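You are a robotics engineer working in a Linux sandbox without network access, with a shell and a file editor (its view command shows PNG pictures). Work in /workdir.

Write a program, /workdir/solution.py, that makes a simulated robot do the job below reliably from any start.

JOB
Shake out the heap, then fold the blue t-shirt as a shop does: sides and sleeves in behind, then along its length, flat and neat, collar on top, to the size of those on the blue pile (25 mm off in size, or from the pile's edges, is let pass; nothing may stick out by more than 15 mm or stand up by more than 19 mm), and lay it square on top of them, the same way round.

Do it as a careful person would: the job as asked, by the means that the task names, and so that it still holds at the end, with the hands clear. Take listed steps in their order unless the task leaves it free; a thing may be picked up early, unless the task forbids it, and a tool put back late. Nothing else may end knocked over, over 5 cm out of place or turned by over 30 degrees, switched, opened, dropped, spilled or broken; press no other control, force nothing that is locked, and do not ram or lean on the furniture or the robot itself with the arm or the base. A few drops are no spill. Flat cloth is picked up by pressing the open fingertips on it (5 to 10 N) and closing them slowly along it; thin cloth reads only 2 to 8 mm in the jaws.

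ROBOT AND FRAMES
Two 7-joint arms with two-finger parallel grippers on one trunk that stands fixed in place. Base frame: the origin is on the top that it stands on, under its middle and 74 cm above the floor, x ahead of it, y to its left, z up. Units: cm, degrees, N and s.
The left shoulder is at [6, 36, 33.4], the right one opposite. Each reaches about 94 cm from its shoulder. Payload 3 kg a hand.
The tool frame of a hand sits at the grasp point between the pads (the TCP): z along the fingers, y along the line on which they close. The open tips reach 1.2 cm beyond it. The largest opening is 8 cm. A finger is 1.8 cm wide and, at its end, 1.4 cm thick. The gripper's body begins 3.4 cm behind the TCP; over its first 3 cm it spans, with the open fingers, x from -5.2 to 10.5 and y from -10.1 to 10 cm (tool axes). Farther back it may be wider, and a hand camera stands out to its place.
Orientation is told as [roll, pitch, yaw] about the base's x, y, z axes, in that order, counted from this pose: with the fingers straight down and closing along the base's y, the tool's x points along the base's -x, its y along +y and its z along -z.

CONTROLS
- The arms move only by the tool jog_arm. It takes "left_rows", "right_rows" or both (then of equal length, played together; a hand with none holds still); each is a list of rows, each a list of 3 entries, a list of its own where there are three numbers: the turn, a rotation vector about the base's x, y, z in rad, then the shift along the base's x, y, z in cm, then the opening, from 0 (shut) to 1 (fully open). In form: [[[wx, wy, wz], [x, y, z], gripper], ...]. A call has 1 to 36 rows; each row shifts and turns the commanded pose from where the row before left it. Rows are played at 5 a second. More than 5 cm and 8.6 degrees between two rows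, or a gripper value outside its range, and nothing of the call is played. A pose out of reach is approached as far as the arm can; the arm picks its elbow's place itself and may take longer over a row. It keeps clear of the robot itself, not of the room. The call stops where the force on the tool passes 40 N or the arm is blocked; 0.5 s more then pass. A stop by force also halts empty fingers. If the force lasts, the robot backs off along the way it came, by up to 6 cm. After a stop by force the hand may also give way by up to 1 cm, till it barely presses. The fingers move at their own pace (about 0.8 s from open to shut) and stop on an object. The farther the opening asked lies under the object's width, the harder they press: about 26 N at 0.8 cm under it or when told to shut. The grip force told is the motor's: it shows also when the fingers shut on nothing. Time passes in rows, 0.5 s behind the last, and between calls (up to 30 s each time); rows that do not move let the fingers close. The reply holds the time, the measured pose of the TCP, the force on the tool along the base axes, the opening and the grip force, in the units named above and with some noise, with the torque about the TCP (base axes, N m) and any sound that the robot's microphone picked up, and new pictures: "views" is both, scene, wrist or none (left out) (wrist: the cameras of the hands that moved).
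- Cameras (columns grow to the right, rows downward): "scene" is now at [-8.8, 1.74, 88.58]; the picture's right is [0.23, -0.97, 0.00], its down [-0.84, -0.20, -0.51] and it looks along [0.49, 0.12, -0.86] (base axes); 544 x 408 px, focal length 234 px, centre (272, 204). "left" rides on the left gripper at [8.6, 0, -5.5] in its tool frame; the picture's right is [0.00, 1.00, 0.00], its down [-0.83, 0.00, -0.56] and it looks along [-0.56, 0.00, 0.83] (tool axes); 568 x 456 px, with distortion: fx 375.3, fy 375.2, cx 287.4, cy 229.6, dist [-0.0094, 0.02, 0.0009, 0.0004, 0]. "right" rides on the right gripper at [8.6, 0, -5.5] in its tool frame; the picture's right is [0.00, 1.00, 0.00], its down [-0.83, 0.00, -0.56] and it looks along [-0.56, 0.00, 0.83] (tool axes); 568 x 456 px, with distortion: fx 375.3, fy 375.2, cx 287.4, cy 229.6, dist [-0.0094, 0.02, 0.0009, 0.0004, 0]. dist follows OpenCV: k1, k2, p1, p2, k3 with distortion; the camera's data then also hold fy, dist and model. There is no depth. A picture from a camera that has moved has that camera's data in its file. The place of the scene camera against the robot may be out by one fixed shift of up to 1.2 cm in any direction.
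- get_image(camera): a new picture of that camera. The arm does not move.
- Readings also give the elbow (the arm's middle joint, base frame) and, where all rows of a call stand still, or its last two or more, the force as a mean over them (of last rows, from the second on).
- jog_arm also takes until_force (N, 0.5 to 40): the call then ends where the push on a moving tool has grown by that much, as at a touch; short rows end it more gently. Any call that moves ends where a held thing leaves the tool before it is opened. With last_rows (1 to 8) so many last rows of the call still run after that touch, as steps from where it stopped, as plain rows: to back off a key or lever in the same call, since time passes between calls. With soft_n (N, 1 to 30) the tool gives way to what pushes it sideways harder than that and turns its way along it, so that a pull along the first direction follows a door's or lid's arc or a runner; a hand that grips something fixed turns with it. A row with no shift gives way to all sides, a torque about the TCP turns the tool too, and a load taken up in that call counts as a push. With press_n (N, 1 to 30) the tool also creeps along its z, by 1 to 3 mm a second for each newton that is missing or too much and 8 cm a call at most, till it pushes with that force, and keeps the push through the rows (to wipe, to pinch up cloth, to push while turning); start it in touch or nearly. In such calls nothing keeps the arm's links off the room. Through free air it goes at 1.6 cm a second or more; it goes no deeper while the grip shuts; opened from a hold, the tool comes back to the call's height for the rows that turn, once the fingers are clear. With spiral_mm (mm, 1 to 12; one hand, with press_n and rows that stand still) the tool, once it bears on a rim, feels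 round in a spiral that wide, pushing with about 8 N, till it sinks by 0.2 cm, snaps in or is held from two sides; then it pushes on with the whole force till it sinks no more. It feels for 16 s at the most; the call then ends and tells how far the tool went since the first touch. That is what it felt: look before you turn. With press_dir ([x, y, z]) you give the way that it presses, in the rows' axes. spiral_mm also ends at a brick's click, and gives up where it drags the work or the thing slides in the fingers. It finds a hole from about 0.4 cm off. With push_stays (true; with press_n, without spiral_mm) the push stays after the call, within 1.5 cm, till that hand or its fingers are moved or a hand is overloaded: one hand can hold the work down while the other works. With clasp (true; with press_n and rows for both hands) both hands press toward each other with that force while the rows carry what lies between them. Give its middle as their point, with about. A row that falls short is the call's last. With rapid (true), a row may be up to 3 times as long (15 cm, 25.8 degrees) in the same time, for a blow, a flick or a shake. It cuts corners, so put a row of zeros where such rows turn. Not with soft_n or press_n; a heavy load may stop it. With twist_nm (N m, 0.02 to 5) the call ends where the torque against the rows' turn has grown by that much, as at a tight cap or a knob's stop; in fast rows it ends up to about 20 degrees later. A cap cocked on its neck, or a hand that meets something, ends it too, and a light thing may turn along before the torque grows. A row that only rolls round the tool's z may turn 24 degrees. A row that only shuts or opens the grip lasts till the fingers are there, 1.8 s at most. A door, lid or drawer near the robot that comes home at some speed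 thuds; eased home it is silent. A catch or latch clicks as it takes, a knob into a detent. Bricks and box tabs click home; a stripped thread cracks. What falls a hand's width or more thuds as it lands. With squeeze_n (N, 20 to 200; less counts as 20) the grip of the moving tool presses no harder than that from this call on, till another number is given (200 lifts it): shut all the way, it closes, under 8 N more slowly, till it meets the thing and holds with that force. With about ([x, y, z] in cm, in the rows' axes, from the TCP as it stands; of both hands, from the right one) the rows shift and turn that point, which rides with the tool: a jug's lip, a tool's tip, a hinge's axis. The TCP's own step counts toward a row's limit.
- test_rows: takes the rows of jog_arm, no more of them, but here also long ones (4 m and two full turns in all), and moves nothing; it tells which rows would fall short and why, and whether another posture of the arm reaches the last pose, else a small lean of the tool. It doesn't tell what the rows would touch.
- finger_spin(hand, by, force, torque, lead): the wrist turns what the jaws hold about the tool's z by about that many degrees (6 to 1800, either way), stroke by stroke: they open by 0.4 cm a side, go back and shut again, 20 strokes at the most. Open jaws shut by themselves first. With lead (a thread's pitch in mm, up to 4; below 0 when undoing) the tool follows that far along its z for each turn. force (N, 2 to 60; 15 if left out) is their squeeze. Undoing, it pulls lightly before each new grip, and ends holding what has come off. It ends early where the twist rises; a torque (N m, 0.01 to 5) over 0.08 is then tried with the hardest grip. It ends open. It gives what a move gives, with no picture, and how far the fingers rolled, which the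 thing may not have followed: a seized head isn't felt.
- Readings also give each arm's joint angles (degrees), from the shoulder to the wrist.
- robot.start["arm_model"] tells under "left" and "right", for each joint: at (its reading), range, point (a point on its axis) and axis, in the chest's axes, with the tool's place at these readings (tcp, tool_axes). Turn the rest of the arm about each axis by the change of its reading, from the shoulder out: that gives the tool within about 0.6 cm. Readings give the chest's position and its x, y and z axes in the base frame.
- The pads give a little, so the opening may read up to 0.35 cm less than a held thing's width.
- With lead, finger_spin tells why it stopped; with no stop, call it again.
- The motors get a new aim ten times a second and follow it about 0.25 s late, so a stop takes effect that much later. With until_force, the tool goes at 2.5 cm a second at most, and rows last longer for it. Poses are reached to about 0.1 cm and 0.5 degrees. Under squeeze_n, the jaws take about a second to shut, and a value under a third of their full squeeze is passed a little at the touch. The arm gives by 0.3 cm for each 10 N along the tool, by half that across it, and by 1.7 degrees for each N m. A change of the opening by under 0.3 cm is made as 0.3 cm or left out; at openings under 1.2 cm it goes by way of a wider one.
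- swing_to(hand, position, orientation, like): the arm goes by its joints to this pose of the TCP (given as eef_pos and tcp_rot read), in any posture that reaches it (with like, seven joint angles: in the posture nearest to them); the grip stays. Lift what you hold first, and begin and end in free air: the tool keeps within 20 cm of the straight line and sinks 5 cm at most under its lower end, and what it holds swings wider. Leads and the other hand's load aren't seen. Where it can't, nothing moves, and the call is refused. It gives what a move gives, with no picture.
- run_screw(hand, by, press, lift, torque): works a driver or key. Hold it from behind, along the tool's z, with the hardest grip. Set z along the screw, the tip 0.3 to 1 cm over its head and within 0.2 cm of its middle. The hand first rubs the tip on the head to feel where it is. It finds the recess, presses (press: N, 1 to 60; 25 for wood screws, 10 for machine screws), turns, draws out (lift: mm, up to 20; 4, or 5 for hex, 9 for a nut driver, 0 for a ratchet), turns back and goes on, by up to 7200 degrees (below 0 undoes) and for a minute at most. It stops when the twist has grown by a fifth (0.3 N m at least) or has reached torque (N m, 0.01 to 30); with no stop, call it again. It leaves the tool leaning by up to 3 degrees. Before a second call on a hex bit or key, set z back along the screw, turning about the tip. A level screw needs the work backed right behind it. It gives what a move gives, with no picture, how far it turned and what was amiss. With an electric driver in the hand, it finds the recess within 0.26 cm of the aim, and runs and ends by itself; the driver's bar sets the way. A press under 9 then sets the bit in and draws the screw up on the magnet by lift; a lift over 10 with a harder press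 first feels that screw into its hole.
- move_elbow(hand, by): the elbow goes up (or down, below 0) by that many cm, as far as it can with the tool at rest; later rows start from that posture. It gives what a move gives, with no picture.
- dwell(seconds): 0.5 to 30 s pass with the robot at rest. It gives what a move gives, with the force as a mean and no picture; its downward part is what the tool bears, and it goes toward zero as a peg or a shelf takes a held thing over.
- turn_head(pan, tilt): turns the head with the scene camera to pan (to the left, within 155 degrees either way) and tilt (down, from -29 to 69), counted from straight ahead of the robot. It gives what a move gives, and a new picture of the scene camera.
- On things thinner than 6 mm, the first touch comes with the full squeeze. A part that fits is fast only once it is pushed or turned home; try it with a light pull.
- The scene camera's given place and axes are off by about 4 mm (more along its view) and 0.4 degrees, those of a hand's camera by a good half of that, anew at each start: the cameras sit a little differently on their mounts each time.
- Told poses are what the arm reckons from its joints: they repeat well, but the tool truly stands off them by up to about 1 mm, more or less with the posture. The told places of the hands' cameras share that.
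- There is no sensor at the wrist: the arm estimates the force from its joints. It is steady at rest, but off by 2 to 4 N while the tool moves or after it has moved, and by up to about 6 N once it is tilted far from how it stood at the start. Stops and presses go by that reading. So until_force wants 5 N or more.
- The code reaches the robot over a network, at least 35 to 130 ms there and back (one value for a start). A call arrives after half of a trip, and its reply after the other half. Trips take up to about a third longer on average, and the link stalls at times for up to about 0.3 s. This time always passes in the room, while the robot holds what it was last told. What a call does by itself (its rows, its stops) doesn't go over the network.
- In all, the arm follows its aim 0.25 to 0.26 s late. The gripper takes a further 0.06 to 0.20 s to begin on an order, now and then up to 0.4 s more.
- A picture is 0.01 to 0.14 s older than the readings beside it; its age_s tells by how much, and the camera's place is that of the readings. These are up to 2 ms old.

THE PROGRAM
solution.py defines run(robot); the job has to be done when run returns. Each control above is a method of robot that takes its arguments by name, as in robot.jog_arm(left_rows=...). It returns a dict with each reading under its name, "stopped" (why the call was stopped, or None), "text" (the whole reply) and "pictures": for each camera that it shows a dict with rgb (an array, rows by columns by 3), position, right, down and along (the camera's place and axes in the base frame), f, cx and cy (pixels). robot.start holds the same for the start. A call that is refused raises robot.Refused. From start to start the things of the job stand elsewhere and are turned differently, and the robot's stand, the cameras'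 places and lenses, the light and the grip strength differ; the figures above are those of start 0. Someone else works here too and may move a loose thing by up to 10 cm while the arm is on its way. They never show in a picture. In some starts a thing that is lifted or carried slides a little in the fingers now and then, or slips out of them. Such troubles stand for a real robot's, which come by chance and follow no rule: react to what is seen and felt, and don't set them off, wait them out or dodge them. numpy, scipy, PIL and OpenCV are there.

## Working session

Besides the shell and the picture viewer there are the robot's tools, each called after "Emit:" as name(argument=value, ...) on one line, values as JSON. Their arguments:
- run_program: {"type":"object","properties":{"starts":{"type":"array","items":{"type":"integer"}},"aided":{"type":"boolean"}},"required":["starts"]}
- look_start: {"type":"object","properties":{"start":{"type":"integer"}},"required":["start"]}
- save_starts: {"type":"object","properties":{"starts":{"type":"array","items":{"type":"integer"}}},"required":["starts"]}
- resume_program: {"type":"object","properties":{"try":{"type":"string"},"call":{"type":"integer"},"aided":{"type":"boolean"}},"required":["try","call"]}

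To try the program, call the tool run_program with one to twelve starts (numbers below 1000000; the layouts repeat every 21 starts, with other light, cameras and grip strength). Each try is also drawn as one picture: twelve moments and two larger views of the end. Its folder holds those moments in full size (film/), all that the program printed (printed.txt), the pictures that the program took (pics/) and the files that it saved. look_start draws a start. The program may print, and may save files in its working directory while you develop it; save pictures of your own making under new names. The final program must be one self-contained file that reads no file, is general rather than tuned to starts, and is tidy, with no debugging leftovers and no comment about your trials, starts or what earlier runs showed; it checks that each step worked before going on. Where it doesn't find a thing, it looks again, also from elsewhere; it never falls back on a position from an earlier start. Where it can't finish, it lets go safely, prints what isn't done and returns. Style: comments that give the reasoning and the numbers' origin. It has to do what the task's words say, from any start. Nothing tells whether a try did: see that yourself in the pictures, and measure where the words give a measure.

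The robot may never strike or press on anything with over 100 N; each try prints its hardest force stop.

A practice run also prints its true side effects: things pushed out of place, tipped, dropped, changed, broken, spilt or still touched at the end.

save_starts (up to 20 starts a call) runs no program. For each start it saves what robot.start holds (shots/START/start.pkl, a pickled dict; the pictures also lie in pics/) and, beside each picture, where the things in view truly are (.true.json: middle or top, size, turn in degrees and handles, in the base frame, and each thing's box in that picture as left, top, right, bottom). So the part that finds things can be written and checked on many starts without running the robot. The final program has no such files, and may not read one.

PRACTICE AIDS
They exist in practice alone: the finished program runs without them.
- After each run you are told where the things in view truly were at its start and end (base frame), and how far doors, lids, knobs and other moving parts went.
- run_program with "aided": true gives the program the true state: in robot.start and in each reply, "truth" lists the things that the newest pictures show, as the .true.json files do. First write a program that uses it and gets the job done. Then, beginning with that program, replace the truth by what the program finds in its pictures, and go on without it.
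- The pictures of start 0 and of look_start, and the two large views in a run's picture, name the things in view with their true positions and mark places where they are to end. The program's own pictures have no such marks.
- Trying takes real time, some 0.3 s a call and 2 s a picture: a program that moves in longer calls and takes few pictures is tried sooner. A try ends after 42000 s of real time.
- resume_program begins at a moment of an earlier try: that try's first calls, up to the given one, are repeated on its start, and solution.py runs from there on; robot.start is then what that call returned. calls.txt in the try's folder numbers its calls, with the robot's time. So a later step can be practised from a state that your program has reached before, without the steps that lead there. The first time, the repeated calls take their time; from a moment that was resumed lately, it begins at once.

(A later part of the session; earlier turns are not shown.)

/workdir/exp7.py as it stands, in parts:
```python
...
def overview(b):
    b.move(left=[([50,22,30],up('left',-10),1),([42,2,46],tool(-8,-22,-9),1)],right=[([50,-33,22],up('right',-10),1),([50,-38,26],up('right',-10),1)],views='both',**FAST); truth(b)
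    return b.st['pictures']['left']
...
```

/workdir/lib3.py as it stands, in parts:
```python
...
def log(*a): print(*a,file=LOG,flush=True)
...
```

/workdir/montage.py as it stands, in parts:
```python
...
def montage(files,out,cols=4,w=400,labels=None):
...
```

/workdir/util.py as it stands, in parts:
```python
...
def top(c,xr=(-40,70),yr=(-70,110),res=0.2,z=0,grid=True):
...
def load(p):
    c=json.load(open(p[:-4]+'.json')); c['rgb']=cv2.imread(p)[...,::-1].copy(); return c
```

View /tmp/m.png

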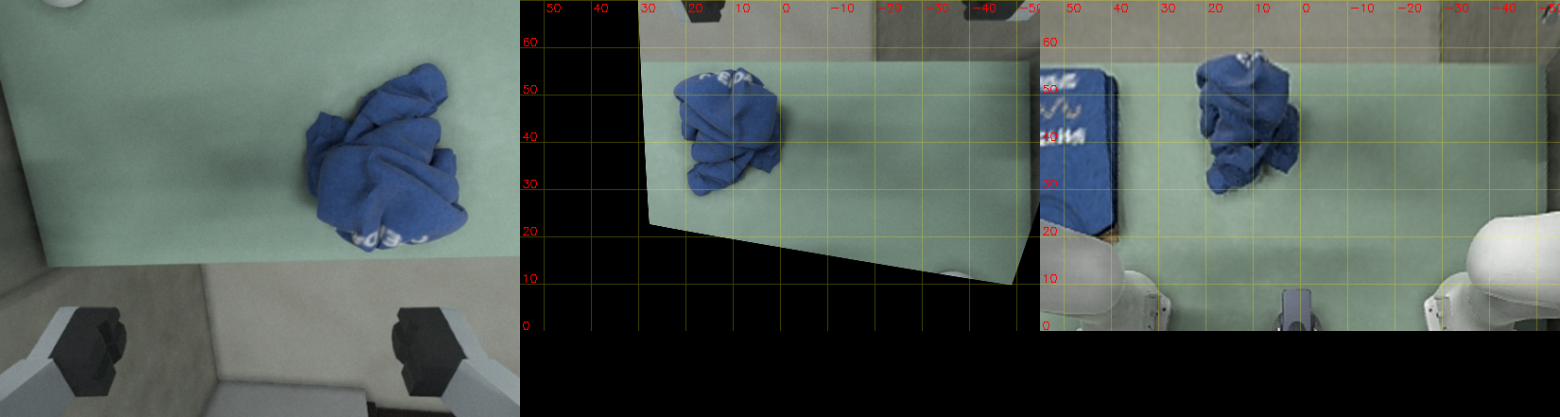

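```bash
cd /workdir && sed -i 's/(\[42,2,46\],tool(-8,-22,-9),1)/([43,2,51],tool(-3,-28,-7),1)/' exp7.py && cat lib3.py exp7.py > solution.py
```

```text
(no output)
```

Emit:
run_program(starts=[0,1,2,3,4,5,6,7,8,9,10,11], aided=true)

```text
start 0: the program ran to its end; ended at 58 s after 25 calls; force stops 0; side effects: open day tee is still touched; picture: runs/009_start0/film.png
truly, at the start (base frame, cm): blue t-shirt middle [43.8, 10.8, 4.4], its own corners (two of the hem, then the upper outer ends) [[42.9, 20.2, 0.4], [45.6, 9.8, 0.2], [31.2, 18.9, 1.2], [49.7, 17.7, 0.1]], the middle of its top edge [40.6, -0.1, 0.5], 12% lying open
truly, at the end (base frame, cm): blue t-shirt middle [43.7, -1.9, 22.8], its own corners (two of the hem, then the upper outer ends) [[46.7, 24.4, 44.5], [46.4, 14.3, 11.6], [51.3, -21.8, 1.0], [37.3, -16.5, 48.9]], the middle of its top edge [36.4, -22.8, 17.8], 18% lying open
variant 0 0 0.45 0
first [29.   16.75] -28
tail [43.75 14.5 ] -69
  held {'left': (0, 2.0), 'right': (2, 1.3)} t 28.7
diagonal span 73.2
  held {'left': (0, 2.0), 'right': (2, 1.4)} t 37.3
apex [19.75  9.75] [21.4 10.1  0.1]
  held {'left': (0, 1.9), 'right': (3, 1.1)} t 53.0
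FAILED stopped in row 10 (right hand): the arm was blocked (forearm on something outside); the commanded pose is now the measured one

start 1: the program ran to its end; ended at 35 s after 16 calls; force stops 1, the hardest at 40 N; side effects: open day tee is still touched; picture: runs/009_start1/film.png
truly, at the start (base frame, cm): blue t-shirt middle [39.2, 9.2, 4.4], its own corners (two of the hem, then the upper outer ends) [[40.1, -0.2, 0.4], [37.4, 10.2, 0.2], [51.8, 1.1, 1.2], [33.3, 2.3, 0.1]], the middle of its top edge [42.4, 20.1, 0.5], 12% lying open
truly, at the end (base frame, cm): blue t-shirt middle [41.5, -36.2, 18.1], its own corners (two of the hem, then the upper outer ends) [[36.0, -17.2, 1.8], [42.5, -34.4, 2.5], [43.6, -39.3, 55.6], [52.7, -26.4, 0.1]], the middle of its top edge [43.9, -48.8, 24.6], 15% lying open
variant 7 0 0.7 0
first [52.75  2.5 ] -34
tail [33.75  1.  ] -72
  held {'left': (0, 1.8), 'right': (2, 2.9)} t 27.9
FAILED empty hand

start 2: the program ran to its end; ended at 24 s after 12 calls; force stops 0; side effects: open day tee is still touched; picture: runs/009_start2/film.png
truly, at the start (base frame, cm): blue t-shirt middle [43.8, 10.8, 4.4], its own corners (two of the hem, then the upper outer ends) [[42.9, 20.2, 0.4], [45.6, 9.8, 0.2], [31.2, 18.9, 1.2], [49.7, 17.7, 0.1]], the middle of its top edge [40.6, -0.1, 0.5], 12% lying open
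truly, at the end (base frame, cm): blue t-shirt middle [44.9, -9.5, 17.6], its own corners (two of the hem, then the upper outer ends) [[42.9, 15.2, 0.2], [46.2, -10.0, 2.2], [43.2, -20.1, 51.7], [40.2, -1.7, 0.1]], the middle of its top edge [35.9, -19.3, 23.8], 15% lying open; folded blue t-shirt middle [34.3, 57.1, 3.7], turned 93.0 degrees; folded blue t-shirt middle [34.0, 56.5, 1.7], turned 91.0 degrees
variant 0 7 1.0 0
first [29.25 17.25] -30
FAILED stopped in row 11 (right hand): the arm was blocked (forearm on something outside); the commanded pose is now the measured one

start 3: the program ran to its end; ended at 56 s after 24 calls; force stops 0; side effects: open day tee is still touched; picture: runs/009_start3/film.png
truly, at the start (base frame, cm): blue t-shirt middle [43.8, 10.8, 4.4], its own corners (two of the hem, then the upper outer ends) [[42.9, 20.2, 0.4], [45.6, 9.8, 0.2], [31.2, 18.9, 1.2], [49.7, 17.7, 0.1]], the middle of its top edge [40.6, -0.1, 0.5], 12% lying open
truly, at the end (base frame, cm): blue t-shirt middle [42.8, -4.8, 22.6], its own corners (two of the hem, then the upper outer ends) [[46.7, 22.8, 43.2], [52.8, 26.1, 6.3], [46.9, -18.5, 3.7], [35.4, -19.2, 47.8]], the middle of its top edge [31.9, -19.5, 18.0], 16% lying open
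variant 7 7 0.45 0
first [29.5 17.5] 55
tail [49.25  6.5 ] -90
  held {'left': (0, 1.0), 'right': (2, 1.7)} t 27.1
diagonal span 69.6
  held {'left': (0, 1.0), 'right': (2, 1.8)} t 35.4
apex [17.75  1.5 ] [21.2  5.4  0.1]
  using truth [21.25  5.5 ]
  held {'left': (0, 1.1), 'right': (3, 3.1)} t 51.7
FAILED stopped in row 10 (right hand): the arm was blocked (forearm on something outside); the commanded pose is now the measured one

start 4: the program ran to its end; ended at 27 s after 12 calls; force stops 0; side effects: open day tee is still touched; picture: runs/009_start4/film.png
truly, at the start (base frame, cm): blue t-shirt middle [43.8, 10.8, 4.4], its own corners (two of the hem, then the upper outer ends) [[42.9, 20.2, 0.4], [45.6, 9.8, 0.2], [31.2, 18.9, 1.2], [49.7, 17.7, 0.1]], the middle of its top edge [40.6, -0.1, 0.5], 12% lying open
truly, at the end (base frame, cm): blue t-shirt middle [42.7, -8.7, 17.9], its own corners (two of the hem, then the upper outer ends) [[39.3, 15.4, 0.6], [43.7, -9.6, 2.2], [42.8, -20.4, 51.7], [44.3, -0.2, 0.1]], the middle of its top edge [39.3, -21.7, 23.9], 14% lying open; folded blue t-shirt middle [33.0, 56.6, 3.7], turned 84.0 degrees; folded blue t-shirt middle [32.5, 56.8, 1.7], turned 82.0 degrees
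variant 0 0 0.7 0
first [29.75 17.5 ] -36
FAILED stopped in row 11 (right hand): the arm was blocked; the commanded pose is now the measured one

start 5: the program ran to its end; ended at 25 s after 12 calls; force stops 0; side effects: open day tee is still touched; picture: runs/009_start5/film.png
truly, at the start (base frame, cm): blue t-shirt middle [43.8, 10.8, 4.4], its own corners (two of the hem, then the upper outer ends) [[42.9, 20.2, 0.4], [45.6, 9.8, 0.2], [31.2, 18.9, 1.2], [49.7, 17.7, 0.1]], the middle of its top edge [40.6, -0.1, 0.5], 12% lying open
truly, at the end (base frame, cm): blue t-shirt middle [45.0, -9.9, 17.4], its own corners (two of the hem, then the upper outer ends) [[44.8, 15.1, 0.2], [46.1, -11.0, 1.5], [43.1, -20.0, 51.8], [39.7, -2.6, 0.1]], the middle of its top edge [35.9, -18.7, 23.7], 13% lying open
variant 7 0 1.0 0
first [29.5 17.5] -30
FAILED stopped in row 11 (right hand): the arm was blocked; the commanded pose is now the measured one

start 6: the program crashed; ended at 44 s after 19 calls; force stops 0; side effects: open day tee is still touched; picture: runs/009_start6/film.png
truly, at the start (base frame, cm): blue t-shirt middle [39.2, 9.2, 4.4], its own corners (two of the hem, then the upper outer ends) [[40.1, -0.2, 0.4], [37.4, 10.2, 0.2], [51.8, 1.1, 1.2], [33.3, 2.3, 0.1]], the middle of its top edge [42.4, 20.1, 0.5], 12% lying open
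truly, at the end (base frame, cm): blue t-shirt middle [48.8, 1.5, 2.5], its own corners (two of the hem, then the upper outer ends) [[48.1, 28.2, 0.1], [25.1, 0.4, 0.2], [52.5, -38.6, 2.4], [53.0, 27.1, 8.3]], the middle of its top edge [49.6, -6.3, 0.1], 37% lying open; folded blue t-shirt middle [32.9, 58.6, 1.7], turned 95.0 degrees; folded blue t-shirt middle [33.2, 59.8, 3.7], turned 98.0 degrees; shirt board middle [33.4, 59.6, 0.4], turned 96.0 degrees
variant 0 7 0.45 1
first [53.25  2.  ] -33
tail [46.5  -0.25] -120
  held {'left': (3, 1.2), 'right': (2, 1.5)} t 29.0
diagonal span 65.6
  held {'left': (3, 1.3), 'right': (2, 1.5)} t 36.3
apex [24.5  0. ] [53.  27.1  8.3]
  using truth [53. 27.]
solution.py:204: RuntimeWarning: invalid value encountered in divide
  d=tip-P[np.linalg.norm(P-tip,axis=1)<r].mean(0); return d/np.linalg.norm(d)
Traceback (most recent call last):
  File "solution.py", line 315, in run
    first(b); tail(b); diagonal(b)
                       ~~~~~~~~^^^
  File "solution.py", line 248, in diagonal
    pinch(b,{'right':(tip-2.2*d,tool(yaw))},views='scene',press=b.press); held(b)
    ~~~~~^^^^^^^^^^^^^^^^^^^^^^^^^^^^^^^^^^^^^^^^^^^^^^^^^^^^^^^^^^^^^^^
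  File "solution.py", line 186, in pinch
    b.move(**{h:([*xy,hover],R,open_) for h,(xy,R) in targets.items()},ease=False,**FAST)
    ~~~~~~^^^^^^^^^^^^^^^^^^^^^^^^^^^^^^^^^^^^^^^^^^^^^^^^^^^^^^^^^^^^^^^^^^^^^^^^^^^^^^^
  File "solution.py", line 118, in move
    n=max(least,*[int(np.ceil(max(np.linalg.norm(goal[h][0]-now[h][0])/step,np.degrees(np.linalg.norm(w[h]))/turn)-1e-6)) for h in ways])
                  ~~~^^^^^^^^^^^^^^^^^^^^^^^^^^^^^^^^^^^^^^^^^^^^^^^^^^^^^^^^^^^^^^^^^^^^^^^^^^^^^^^^^^^^^^^^^^^^^^^^^^^^
ValueError: cannot convert float NaN to integer

start 7: the program ran to its end; ended at 57 s after 24 calls; force stops 0; side effects: open day tee is still touched; picture: runs/009_start7/film.png
truly, at the start (base frame, cm): blue t-shirt middle [43.8, 10.8, 4.4], its own corners (two of the hem, then the upper outer ends) [[42.9, 20.2, 0.4], [45.6, 9.8, 0.2], [31.2, 18.9, 1.2], [49.7, 17.7, 0.1]], the middle of its top edge [40.6, -0.1, 0.5], 12% lying open
truly, at the end (base frame, cm): blue t-shirt middle [42.6, -3.5, 20.6], its own corners (two of the hem, then the upper outer ends) [[45.9, 25.1, 42.2], [48.9, 7.6, 6.4], [44.5, -16.0, 2.2], [35.5, -17.1, 45.6]], the middle of its top edge [31.0, -22.2, 17.5], 21% lying open
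variant 7 7 0.7 1
first [29.5 17. ] 58
tail [48.   4.5] -97
  held {'left': (0, 2.9), 'right': (2, 2.3)} t 30.6
diagonal span 69.4
  held {'left': (0, 2.9), 'right': (2, 2.3)} t 39.4
apex [17.  3.] [18.2  6.8  0.1]
  held {'left': (0, 2.8), 'right': (3, 1.5)} t 52.7
FAILED stopped in row 10 (right hand): the arm was blocked (forearm on something outside); the commanded pose is now the measured one

start 8: the program ran to its end; ended at 29 s after 12 calls; force stops 0; side effects: open day tee is still touched; picture: runs/009_start8/film.png
truly, at the start (base frame, cm): blue t-shirt middle [43.8, 10.8, 4.4], its own corners (two of the hem, then the upper outer ends) [[42.9, 20.2, 0.4], [45.6, 9.8, 0.2], [31.2, 18.9, 1.2], [49.7, 17.7, 0.1]], the middle of its top edge [40.6, -0.1, 0.5], 12% lying open
truly, at the end (base frame, cm): blue t-shirt middle [45.4, -10.8, 16.9], its own corners (two of the hem, then the upper outer ends) [[44.4, 14.4, 0.2], [43.2, -11.7, 1.2], [42.9, -21.2, 51.2], [37.9, -1.3, 0.1]], the middle of its top edge [34.3, -18.0, 22.8], 13% lying open
variant 0 0 1.0 1
first [29.5  17.75] -32
FAILED stopped in row 11 (right hand): the arm was blocked (forearm on something outside); the commanded pose is now the measured one

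start 9: the program ran to its end; ended at 38 s after 16 calls; force stops 1, the hardest at 40 N; side effects: open day tee is still touched; picture: runs/009_start9/film.png
truly, at the start (base frame, cm): blue t-shirt middle [39.2, 9.2, 4.4], its own corners (two of the hem, then the upper outer ends) [[40.1, -0.2, 0.4], [37.4, 10.2, 0.2], [51.8, 1.1, 1.2], [33.3, 2.3, 0.1]], the middle of its top edge [42.4, 20.1, 0.5], 12% lying open
truly, at the end (base frame, cm): blue t-shirt middle [41.0, -36.3, 18.0], its own corners (two of the hem, then the upper outer ends) [[39.0, -19.7, 0.2], [40.2, -34.6, 2.5], [42.9, -38.9, 55.7], [49.6, -25.2, 0.1]], the middle of its top edge [48.4, -48.7, 24.6], 15% lying open
variant 7 0 0.45 1
first [53.    2.75] -33
tail [32.25  0.5 ] -88
  held {'left': (0, 3.9), 'right': (2, 2.9)} t 30.5
FAILED empty hand

start 10: the program ran to its end; ended at 27 s after 12 calls; force stops 0; side effects: open day tee is still touched; picture: runs/009_start10/film.png
truly, at the start (base frame, cm): blue t-shirt middle [43.8, 10.8, 4.4], its own corners (two of the hem, then the upper outer ends) [[42.9, 20.2, 0.4], [45.6, 9.8, 0.2], [31.2, 18.9, 1.2], [49.7, 17.7, 0.1]], the middle of its top edge [40.6, -0.1, 0.5], 12% lying open
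truly, at the end (base frame, cm): blue t-shirt middle [43.7, -9.5, 16.5], its own corners (two of the hem, then the upper outer ends) [[41.6, 16.2, 0.4], [43.1, -8.5, 1.2], [43.1, -19.8, 51.5], [38.9, 2.5, 0.1]], the middle of its top edge [34.4, -20.3, 22.2], 15% lying open; folded blue t-shirt middle [35.2, 48.2, 3.7], turned 89.0 degrees; folded blue t-shirt middle [34.7, 48.0, 1.7], turned 87.0 degrees; shirt board middle [35.4, 48.0, 0.4], turned 88.0 degrees
variant 0 7 0.7 1
first [28.75 18.  ] -33
FAILED stopped in row 11 (right hand): the arm was blocked; the commanded pose is now the measured one

start 11: the program ran to its end; ended at 55 s after 24 calls; force stops 1, the hardest at 42 N; side effects: open day tee is still touched; pressed on hall c with the arm or base; picture: runs/009_start11/film.png
truly, at the start (base frame, cm): blue t-shirt middle [43.8, 10.8, 4.4], its own corners (two of the hem, then the upper outer ends) [[42.9, 20.2, 0.4], [45.6, 9.8, 0.2], [31.2, 18.9, 1.2], [49.7, 17.7, 0.1]], the middle of its top edge [40.6, -0.1, 0.5], 12% lying open
truly, at the end (base frame, cm): blue t-shirt middle [43.6, -2.3, 17.5], its own corners (two of the hem, then the upper outer ends) [[47.2, 25.2, 39.6], [50.0, 7.2, 14.1], [49.3, -19.6, 2.6], [33.6, -14.6, 44.7]], the middle of its top edge [33.5, -18.7, 9.6], 24% lying open
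variant 7 7 1.0 1
first [29.   17.25] 60
tail [48.5  8.5] -110
  held {'left': (0, 2.1), 'right': (2, 2.1)} t 25.5
diagonal span 72.2
  held {'left': (0, 2.2), 'right': (2, 2.1)} t 35.1
apex [16.25  9.  ] [16.1  8.1  0.4]
  held {'left': (0, 2.1), 'right': (3, 1.7)} t 50.6
FAILED stopped in row 9 (right hand): the arm was blocked (forearm on something outside); the commanded pose is now the measured one
```

```bash
cd /workdir; for s in 2 0 11; do echo == $s; tail -12 runs/009_start$s/log.txt | sed -E 's/, /,/g' | cut -c1-250; done; echo; ./lg 009_start1 230 | tail -16; ./lg 009_start0 200 | grep -v truth | cut -c1-150
```

```text
== 2
7 jog_arm t=10.3 real=10 L [46.96,38.0,39.91] [0,0,-90] 8.0 F [0.6,-0.1,-0.5] E [-1,39,65] R [31.14,16.19,1.43] [0,0,-30] 8.0 F [-0.5,-1.6,-0.4] E [18,-13,54] 
   q right [61,37,3,118,-4,25,97] pred err [0,0,0,0,0,0,0]
8 jog_arm t=13.2 real=69 L [46.96,37.99,39.91] [0,0,-90] 8.0 F [0.6,-0.1,-0.5] E [-1,39,65] R [31.16,16.14,1.43] [0,0,-30] 0.46 F [-0.4,-1.2,1.5] E [18,-13,54] 
9 jog_arm t=16.4 real=78 L [46.98,33.02,36.08] [0,0,-90] 8.0 F [-0.3,0.6,0.2] E [0,38,65] R [42.01,7.98,78.1] [-28,-63,107] 0.43 F [0.6,-0.4,-0.6] E [11,-42,65] 
   q left [13,-25,-8,140,-4,66,-82] pred err [0,0,0,0,0,0,0]
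   q right [93,-23,-36,99,16,38,-45] pred err [0,0,0,0,-1,0,1]
10 jog_arm t=18.7 real=41 L [46.99,33.06,36.08] [0,0,-90] 8.0 F [-0.7,1.0,0.3] E [0,38,65] R [42.01,7.99,78.02] [-28,-64,107] 0.43 F [0.8,-1.3,-1.5] E [11,-42,65] 
   truth [[42.5,16.2,6.2],[43.2,6.5,28.5],[42.0,7.3,76.9],[41.2,4.9,16.9]] [33.5,12.4,51.8] 0.07 80.5
   posture right room -14.1 -> -0.5  [ 94 -23 -36 100  16  38 -45] [ 43 -17   1  97  44  46 -61]
11 swing_to t=20.9 real=35 L [46.99,33.06,36.08] [0,0,-90] 8.0 F [-0.6,0.9,0.2] E [0,38,65] R [41.97,7.99,78.03] [-28,-64,108] 0.43 F [1.8,-1.2,-1.0] E [5,-37,66] 
12 jog_arm t=23.6 real=48 L [45.14,25.46,32.4] [0,6,-90] 8.0 F [-0.2,0.5,-0.1] E [1,37,66] R [43.25,-18.9,52.18] [-5,-29,91] 0.43 F [1.5,-1.1,-0.5] E [-4,-43,64] stopped in row 11 (right hand): the arm was blocked (forearm on something outside); the 
FAILED stopped in row 11 (right hand): the arm was blocked (forearm on something outside); the commanded pose is now the measured one
== 0
apex [19.75  9.75] [21.4 10.1  0.1]
21 jog_arm t=46.5 real=18 L [52.96,32.2,8.98] [0,-10,-90] 0.49 F [1.2,2.1,1.6] E [22,34,62] R [21.93,9.47,7.0] [0,0,-8] 8.0 F [-1.9,1.3,-3.1] E [13,-19,61] 
   q right [65,19,5,141,-5,20,83] pred err [12,-1,-10,0,8,-1,-6]
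22 jog_arm t=47.4 real=8 L [52.97,32.18,8.99] [0,-10,-90] 0.49 F [1.5,2.0,1.9] E [22,34,62] R [21.92,9.46,1.57] [0,0,-8] 8.0 F [1.7,0.8,1.1] E [14,-16,58] 
   q right [66,28,4,138,-6,14,83] pred err [0,0,0,0,0,0,-1]
23 jog_arm t=53.0 real=49 L [52.97,32.18,8.98] [0,-10,-90] 0.49 F [1.2,1.9,1.7] E [22,34,62] R [21.93,9.47,1.57] [0,0,-8] 0.72 F [0.4,1.8,2.8] E [14,-16,58] 
   truth [[53.1,33.9,8.3],[30.4,9.4,0.9],[52.7,-37.1,0.8],[21.1,9.6,0.8]] [31.2,-22.1,0.2] 0.42 11.2
  held {'left': (0,1.9),'right': (3,1.1)} t 53.0
   posture right room -7.4 -> -2.4  [ 66  28   3 138  -6  14  84] [ 55  29  12 137 -22  15  95]
24 swing_to t=54.2 real=11 L [52.97,32.17,8.99] [0,-10,-90] 0.49 F [1.1,1.8,1.9] E [22,34,62] R [21.97,9.49,1.59] [0,0,-8] 0.72 F [0.4,2.6,0.0] E [17,-17,57] 
25 jog_arm t=57.6 real=34 L [46.63,22.7,45.34] [0,-17,-90] 0.49 F [0.4,0.8,-1.0] E [-1,37,65] R [37.63,-16.11,49.79] [6,-9,60] 0.67 F [0.5,2.2,-1.8] E [-4,-43,64] stopped in row 10 (right hand): the arm was blocked (forearm on something outside); the
FAILED stopped in row 10 (right hand): the arm was blocked (forearm on something outside); the commanded pose is now the measured one
== 11
apex [16.25  9.  ] [16.1  8.1  0.4]
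20 jog_arm t=45.6 real=12 L [52.97,31.67,9.03] [0,-10,-90] 0.35 F [-0.4,-1.3,0.1] E [22,35,62] R [18.27,8.1,6.93] [0,0,-25] 7.97 F [0.1,-0.8,0.7] E [12,-20,61] 
   q right [67,16,6,145,-5,18,103] pred err [13,-1,-11,0,10,-1,-7]
21 jog_arm t=47.4 real=9 L [52.98,31.67,9.03] [0,-10,-90] 0.35 F [0.1,-0.9,-1.9] E [22,35,62] R [18.26,8.1,1.56] [0,0,-24] 7.97 F [1.1,1.4,-1.3] E [12,-16,58] 
   q right [72,26,2,143,-3,11,101] pred err [3,0,-2,0,5,0,-3]
22 jog_arm t=50.6 real=20 L [52.97,31.66,9.03] [0,-10,-90] 0.35 F [-0.1,-0.8,-1.7] E [22,35,62] R [18.31,8.17,1.46] [0,0,-24] 0.35 F [-0.7,0.3,6.2] E [12,-16,58] 
   truth [[52.9,33.3,7.7],[31.7,2.0,0.7],[48.8,-34.8,2.6],[16.8,8.8,2.0]] [27.9,-25.4,0.2] 0.54 11.4
  held {'left': (0,2.1),'right': (3,1.7)} t 50.6
   posture right room -11.6 -> -5.8  [ 73  26   1 142  -4  12 102] [ 60  27  10 142 -23  13 116]
23 swing_to t=51.9 real=8 L [52.98,31.66,9.03] [0,-10,-90] 0.35 F [0.2,-0.6,-1.9] E [22,35,62] R [18.28,8.16,1.5] [0,0,-24] 0.35 F [-0.6,1.8,3.4] E [15,-17,58] 
24 jog_arm t=55.1 real=26 L [47.26,23.71,41.19] [0,-16,-90] 0.35 F [-1.1,0.6,0.0] E [0,35,65] R [34.55,-13.4,44.06] [8,5,47] 0.35 F [0.5,2.5,-0.3] E [0,-44,65] stopped in row 9 (right hand): the arm was blocked (forearm on something outside); the com
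FAILED stopped in row 9 (right hand): the arm was blocked (forearm on something outside); the commanded pose is now the measured one

8 jog_arm t=16.6 real=73 L [46.99,32.95,35.99] [0,0,-90] 8.0 F [1.5,1.5,1.4] R [41.89,8.06,77.96] [-28,-63,108] 0.61 F [1.6,-1.8,-0.2] 
9 jog_arm t=18.9 real=40 L [46.99,32.96,36.0] [0,0,-90] 8.0 F [1.3,1.5,1.2] R [41.93,8.02,77.92] [-28,-64,108] 0.61 F [1.2,-2.3,-0.5] 
   truth [[35.6,3.6,2.3],[43.0,6.8,23.5],[42.6,7.9,80.8],[46.5,12.1,13.2]] [49.5,2.8,47.9] 0.07 80.8
   posture right room -0.8 -> 2.0  [ 44 -17   0  97  44  46 -61] [ 30 -18  11  97  49  49 -63]
10 swing_to t=20.1 real=19 L [46.99,32.97,36.0] [0,0,-90] 8.0 F [0.9,0.7,0.1] R [41.88,8.01,77.95] [-28,-64,108] 0.61 F [0.7,-1.5,0.3] 
11 jog_arm t=24.2 real=88 L [43.98,19.96,29.99] [0,10,-90] 8.0 F [2.1,2.1,0.1] R [44.13,-37.85,40.02] [0,-10,90] 0.61 F [0.1,0.4,-0.7] 
   truth [[36.0,-0.1,2.0],[44.0,-16.2,1.8],[45.5,-35.7,41.6],[52.8,-6.0,0.1]] [45.0,-38.3,10.9] 0.2 42.7
tail [33.75  1.  ] -72
12 jog_arm t=25.7 real=30 L [34.43,-1.01,6.96] [0,0,-72] 8.0 F [1.0,1.0,0.0] R [44.11,-37.93,40.0] [0,-10,90] 0.61 F [-0.4,0.9,0.0] 
13 jog_arm t=26.8 real=19 L [34.43,-1.07,1.55] [0,0,-72] 8.0 F [0.0,-1.3,0.5] R [44.13,-37.89,40.01] [0,-10,90] 0.61 F [-0.4,-0.1,-0.4] 
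14 jog_arm t=27.9 real=19 L [34.44,-1.12,1.22] [0,0,-72] 5.71 F [0.0,0.5,2.9] R [44.11,-37.85,40.01] [0,-10,90] 0.61 F [-0.5,-0.2,-0.4] stopped in row 3 (left hand): the force on the tool passed its limit at 40 N (the readings are
   truth [[35.7,0.0,1.8],[44.0,-16.2,1.8],[45.5,-35.8,41.6],[52.8,-6.0,0.1]] [45.1,-38.3,10.9] 0.2 42.7
  held {'left': (0,1.8),'right': (2,2.9)} t 27.9
15 jog_arm t=31.0 real=47 L [41.96,29.01,53.96] [-10,-20,-88] 0.0 F [0.4,1.9,0.1] R [42.05,-33.06,53.9] [10,-20,88] 0.61 F [-0.1,-0.2,0.0] 
16 jog_arm t=34.8 real=52 L [41.97,37.02,53.94] [-10,-20,-88] 0.0 F [0.4,1.2,1.3] R [41.98,-41.09,53.91] [10,-20,88] 0.61 F [0.8,1.6,-0.7] 
FAILED empty hand
variant 0 0 0.45 0
1 turn_head t=1.2 real=1 L [53.16,16.31,36.15] [0,0,0] 8.0 F [-0.1,0.0,-0.1] R [50.32,-29.67,34.34] [0,0,0] 8.0 F [0.0,0.0,0.0] 
2 jog_arm t=3.0 real=3 L [47.96,12.01,42.01] [0,34,0] 8.0 F [0.7,3.6,2.9] R [47.01,-33.0,35.93] [0,0,45] 8.0 F [-0.3,1.4,-1.1] 
first [29.   16.75] -28
3 jog_arm t=5.1 real=1 L [47.02,37.97,39.97] [0,0,-90] 8.0 F [1.1,1.2,0.6] R [39.99,-11.85,28.08] [0,0,-28] 8.0 F [1.0,3.0,-0.7] 
4 jog_arm t=7.3 real=1 L [47.03,37.92,39.96] [0,0,-90] 8.0 F [1.5,2.2,1.1] R [31.02,15.56,19.99] [0,0,-28] 8.0 F [1.3,1.4,-1.0] 
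5 jog_arm t=9.0 real=1 L [47.03,37.93,39.96] [0,0,-90] 8.0 F [1.3,2.3,1.0] R [30.94,15.75,7.03] [0,0,-28] 8.0 F [-1.4,2.2,-3.6] 
6 jog_arm t=10.0 real=11 L [47.02,37.96,39.97] [0,0,-90] 8.0 F [0.8,2.5,0.5] R [30.91,15.76,1.54] [0,0,-28] 8.0 F [-0.4,2.1,2.5] 
7 jog_arm t=12.4 real=60 L [47.02,37.94,39.97] [0,0,-90] 8.0 F [0.7,2.4,0.7] R [30.95,15.76,1.53] [0,0,-28] 0.49 F [0.1,1.6,1.6] 
8 jog_arm t=15.6 real=76 L [47.03,33.04,35.96] [0,0,-90] 8.0 F [0.6,2.0,0.7] R [41.98,8.0,77.94] [-28,-64,107] 0.46 F [0.9,1.4,-4.9] 
9 jog_arm t=17.9 real=44 L [47.03,33.06,35.98] [0,0,-90] 8.0 F [0.8,2.3,0.2] R [41.92,7.96,78.0] [-28,-64,107] 0.46 F [-1.0,-0.7,-5.5] 
   posture right room -7.5 -> 2.0  [ 69 -19 -18  99  32  41 -54] [ 31 -18  11  97  49  48 -63]
10 swing_to t=19.8 real=32 L [47.03,33.06,35.98] [0,0,-90] 8.0 F [1.0,2.5,0.3] R [41.93,7.92,78.01] [-28,-64,107] 0.46 F [0.2,0.7,-4.8] 
11 jog_arm t=23.4 real=66 L [44.03,19.91,30.08] [0,10,-90] 8.0 F [0.5,2.7,1.4] R [44.03,-38.0,39.99] [0,-10,90] 0.46 F [-0.5,2.2,-2.8] 
tail [43.75 14.5 ] -69
12 jog_arm t=24.8 real=28 L [44.54,12.53,6.99] [0,0,-69] 8.0 F [0.7,2.5,0.1] R [44.05,-37.96,40.02] [0,-10,90] 0.46 F [0.2,2.3,-2.1] 
13 jog_arm t=25.7 real=19 L [44.56,12.36,1.28] [0,0,-69] 8.0 F [0.5,0.1,1.3] R [44.05,-37.92,39.98] [0,-10,90] 0.46 F [-0.9,2.6,-2.2] 
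14 jog_arm t=28.7 real=54 L [44.54,12.37,1.28] [0,0,-69] 0.52 F [0.2,0.1,1.2] R [44.05,-37.91,39.97] [0,-10,90] 0.46 F [-0.9,2.6,-2.2] 
  held {'left': (0,2.0),'right': (2,1.3)} t 28.7
15 jog_arm t=30.9 real=36 L [41.98,28.98,53.98] [-10,-20,-88] 0.52 F [0.2,0.2,-0.5] R [41.96,-32.96,54.02] [10,-20,88] 0.46 F [1.8,1.0,-3.2] 
16 jog_arm t=34.3 real=45 L [41.97,34.63,53.99] [-10,-20,-88] 0.52 F [-0.2,-0.2,-0.2] R [42.0,-38.6,53.97] [10,-20,88] 0.46 F [0.3,2.4,0.2] stopped in
diagonal span 73.2
17 jog_arm t=35.1 real=10 L [41.97,33.15,54.08] [-10,-20,-88] 0.52 F [0.6,2.5,-1.7] R [41.98,-37.14,53.94] [11,-20,88] 0.46 F [1.5,1.7,-1.3] 
18 jog_arm t=37.3 real=32 L [41.96,33.15,54.04] [-10,-20,-88] 0.52 F [0.3,-0.5,-1.6] R [41.94,-37.15,54.06] [10,-20,88] 0.46 F [-0.4,3.0,-2.5] 
  held {'left': (0,2.0),'right': (2,1.4)} t 37.3
19 jog_arm t=41.5 real=64 L [52.98,32.17,9.0] [0,-10,-90] 0.49 F [1.0,1.8,1.0] R [52.95,-36.13,3.45] [0,-10,90] 0.46 F [-0.2,2.4,-2.9] 
20 jog_arm t=44.5 real=34 L [52.96,32.17,8.99] [0,-10,-90] 0.49 F [1.2,2.3,1.0] R [34.09,-0.05,34.06] [16,-5,79] 8.0 F [0.5,0.8,-3.0] 
apex [19.75  9.75] [21.4 10.1  0.1]
21 jog_arm t=46.5 real=18 L [52.96,32.2,8.98] [0,-10,-90] 0.49 F [1.2,2.1,1.6] R [21.93,9.47,7.0] [0,0,-8] 8.0 F [-1.9,1.3,-3.1] 
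22 jog_arm t=47.4 real=8 L [52.97,32.18,8.99] [0,-10,-90] 0.49 F [1.5,2.0,1.9] R [21.92,9.46,1.57] [0,0,-8] 8.0 F [1.7,0.8,1.1] 
23 jog_arm t=53.0 real=49 L [52.97,32.18,8.98] [0,-10,-90] 0.49 F [1.2,1.9,1.7] R [21.93,9.47,1.57] [0,0,-8] 0.72 F [0.4,1.8,2.8] 
  held {'left': (0,1.9),'right': (3,1.1)} t 53.0
   posture right room -7.4 -> -2.4  [ 66  28   3 138  -6  14  84] [ 55  29  12 137 -22  15  95]
24 swing_to t=54.2 real=11 L [52.97,32.17,8.99] [0,-10,-90] 0.49 F [1.1,1.8,1.9] R [21.97,9.49,1.59] [0,0,-8] 0.72 F [0.4,2.6,0.0] 
25 jog_arm t=57.6 real=34 L [46.63,22.7,45.34] [0,-17,-90] 0.49 F [0.4,0.8,-1.0] R [37.63,-16.11,49.79] [6,-9,60] 0.67 F [0.5,2.2,-1.8] stopped in row
FAILED stopped in row 10 (right hand): the arm was blocked (forearm on something outside); the commanded pose is now the measured one
```

View /workdir/runs/009_start11/film.png

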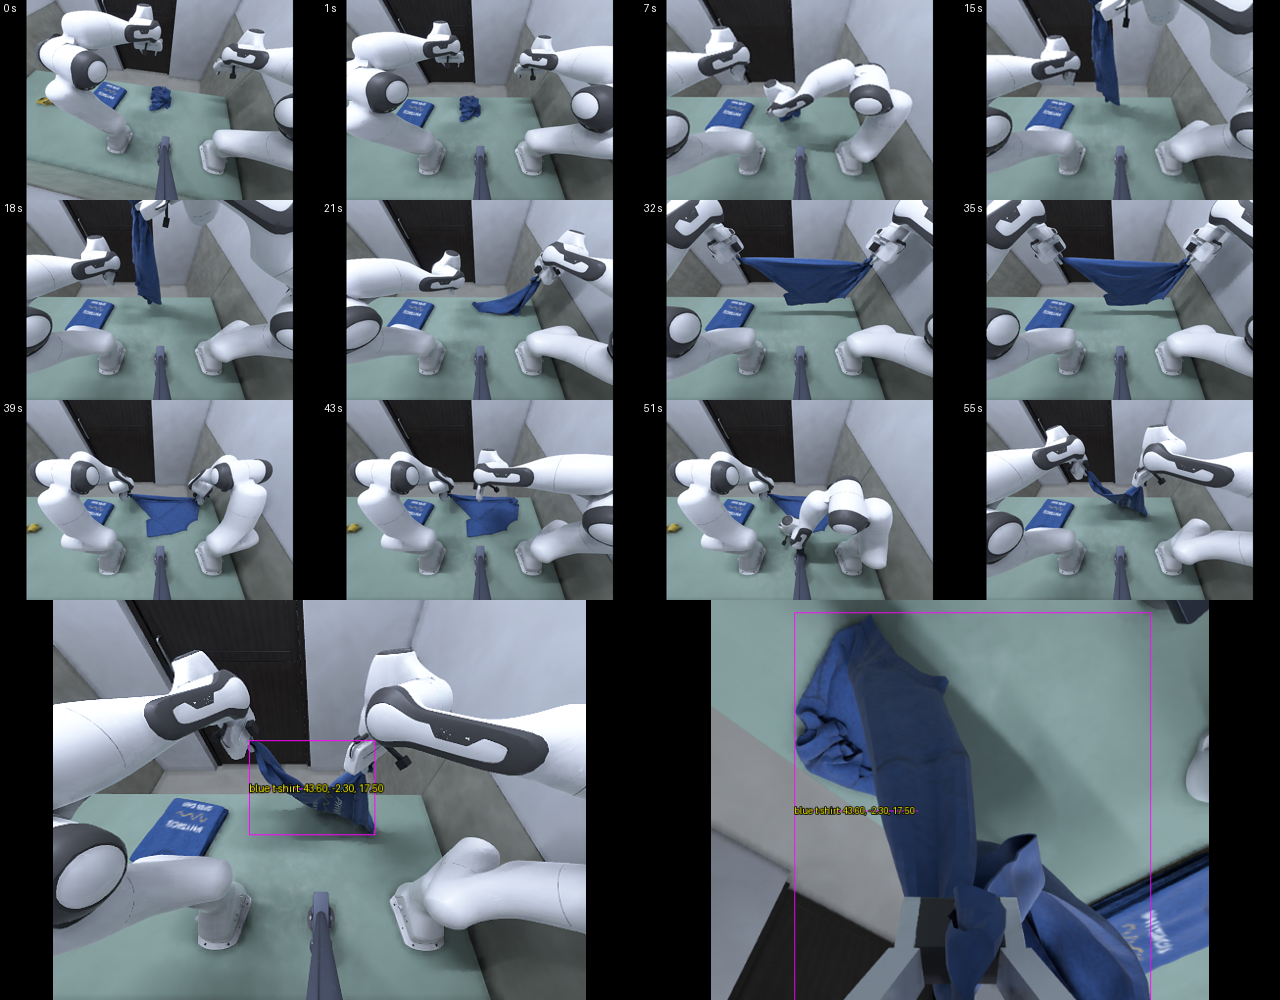

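View /workdir/runs/009_start1/film.png

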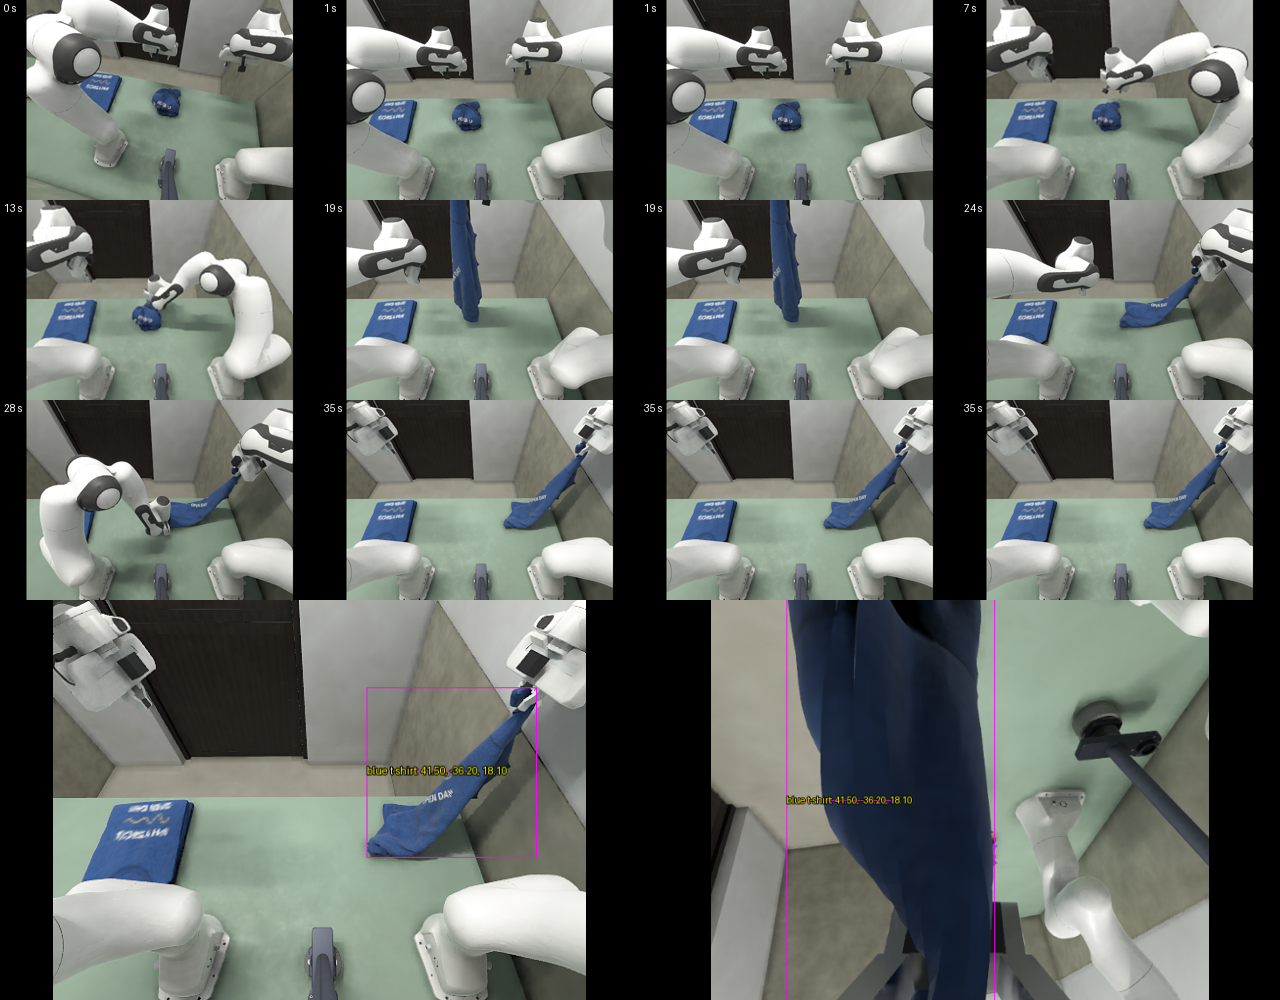

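```bash
cd /workdir && cat > picks.py <<'EOF'
import re,glob,json,sys
import numpy as np
def calls(run):
    """list of (n, line, truth or None)"""
    out=[]
    for l in open('runs/%s/log.txt'%run):
        m=re.match(r'(\d+) (\w+) t=',l)
        if m: out.append([int(m.group(1)),l,None])
        elif l.startswith('   truth') and out:
            a=re.findall(r'-?\d+\.\d+',l); out[-1][2]=np.array(a[:15],float).reshape(5,3)
    return out
def pics(run,cam): return sorted(glob.glob('runs/%s/pics/*_%s.png'%(run,cam)))
EOF
python3 - <<'EOF'
from util import *; from picks import *; from montage import montage
ims=[];lab=[]
for s in (0,1,3,6,7,9,11):
    r='009_start%d'%s
    L=pics(r,'left'); c=load(L[2]); xr,yr=(20,62),(-25,25)
    im=top(c,xr,yr,res=0.125)
    T=[t for n,l,t in calls(r) if t is not None][1]
    for k,p in enumerate(T): cv2.putText(im,str(k),(int((yr[1]-p[1])/.125)-4,int((xr[1]-p[0])/.125)+4),0,0.5,(0,255,0),2)
    ims.append(im); lab.append('tail %d'%s)
for s in (0,3,6,7,11):
    r='009_start%d'%s
    L=pics(r,'right'); c=load(L[3]); xr,yr=(8,56),(-28,29)
    im=top(c,xr,yr,res=0.125)
    T=[t for n,l,t in calls(r) if t is not None][5]
    for k,p in enumerate(T): cv2.putText(im,str(k),(int((yr[1]-p[1])/.125)-4,int((xr[1]-p[0])/.125)+4),0,0.5,(0,255,0),2)
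    ims.append(im); lab.append('apex %d'%s)
montage(ims,'/tmp/m.png',4,400,lab)
EOF
```

```text
(no output)
```

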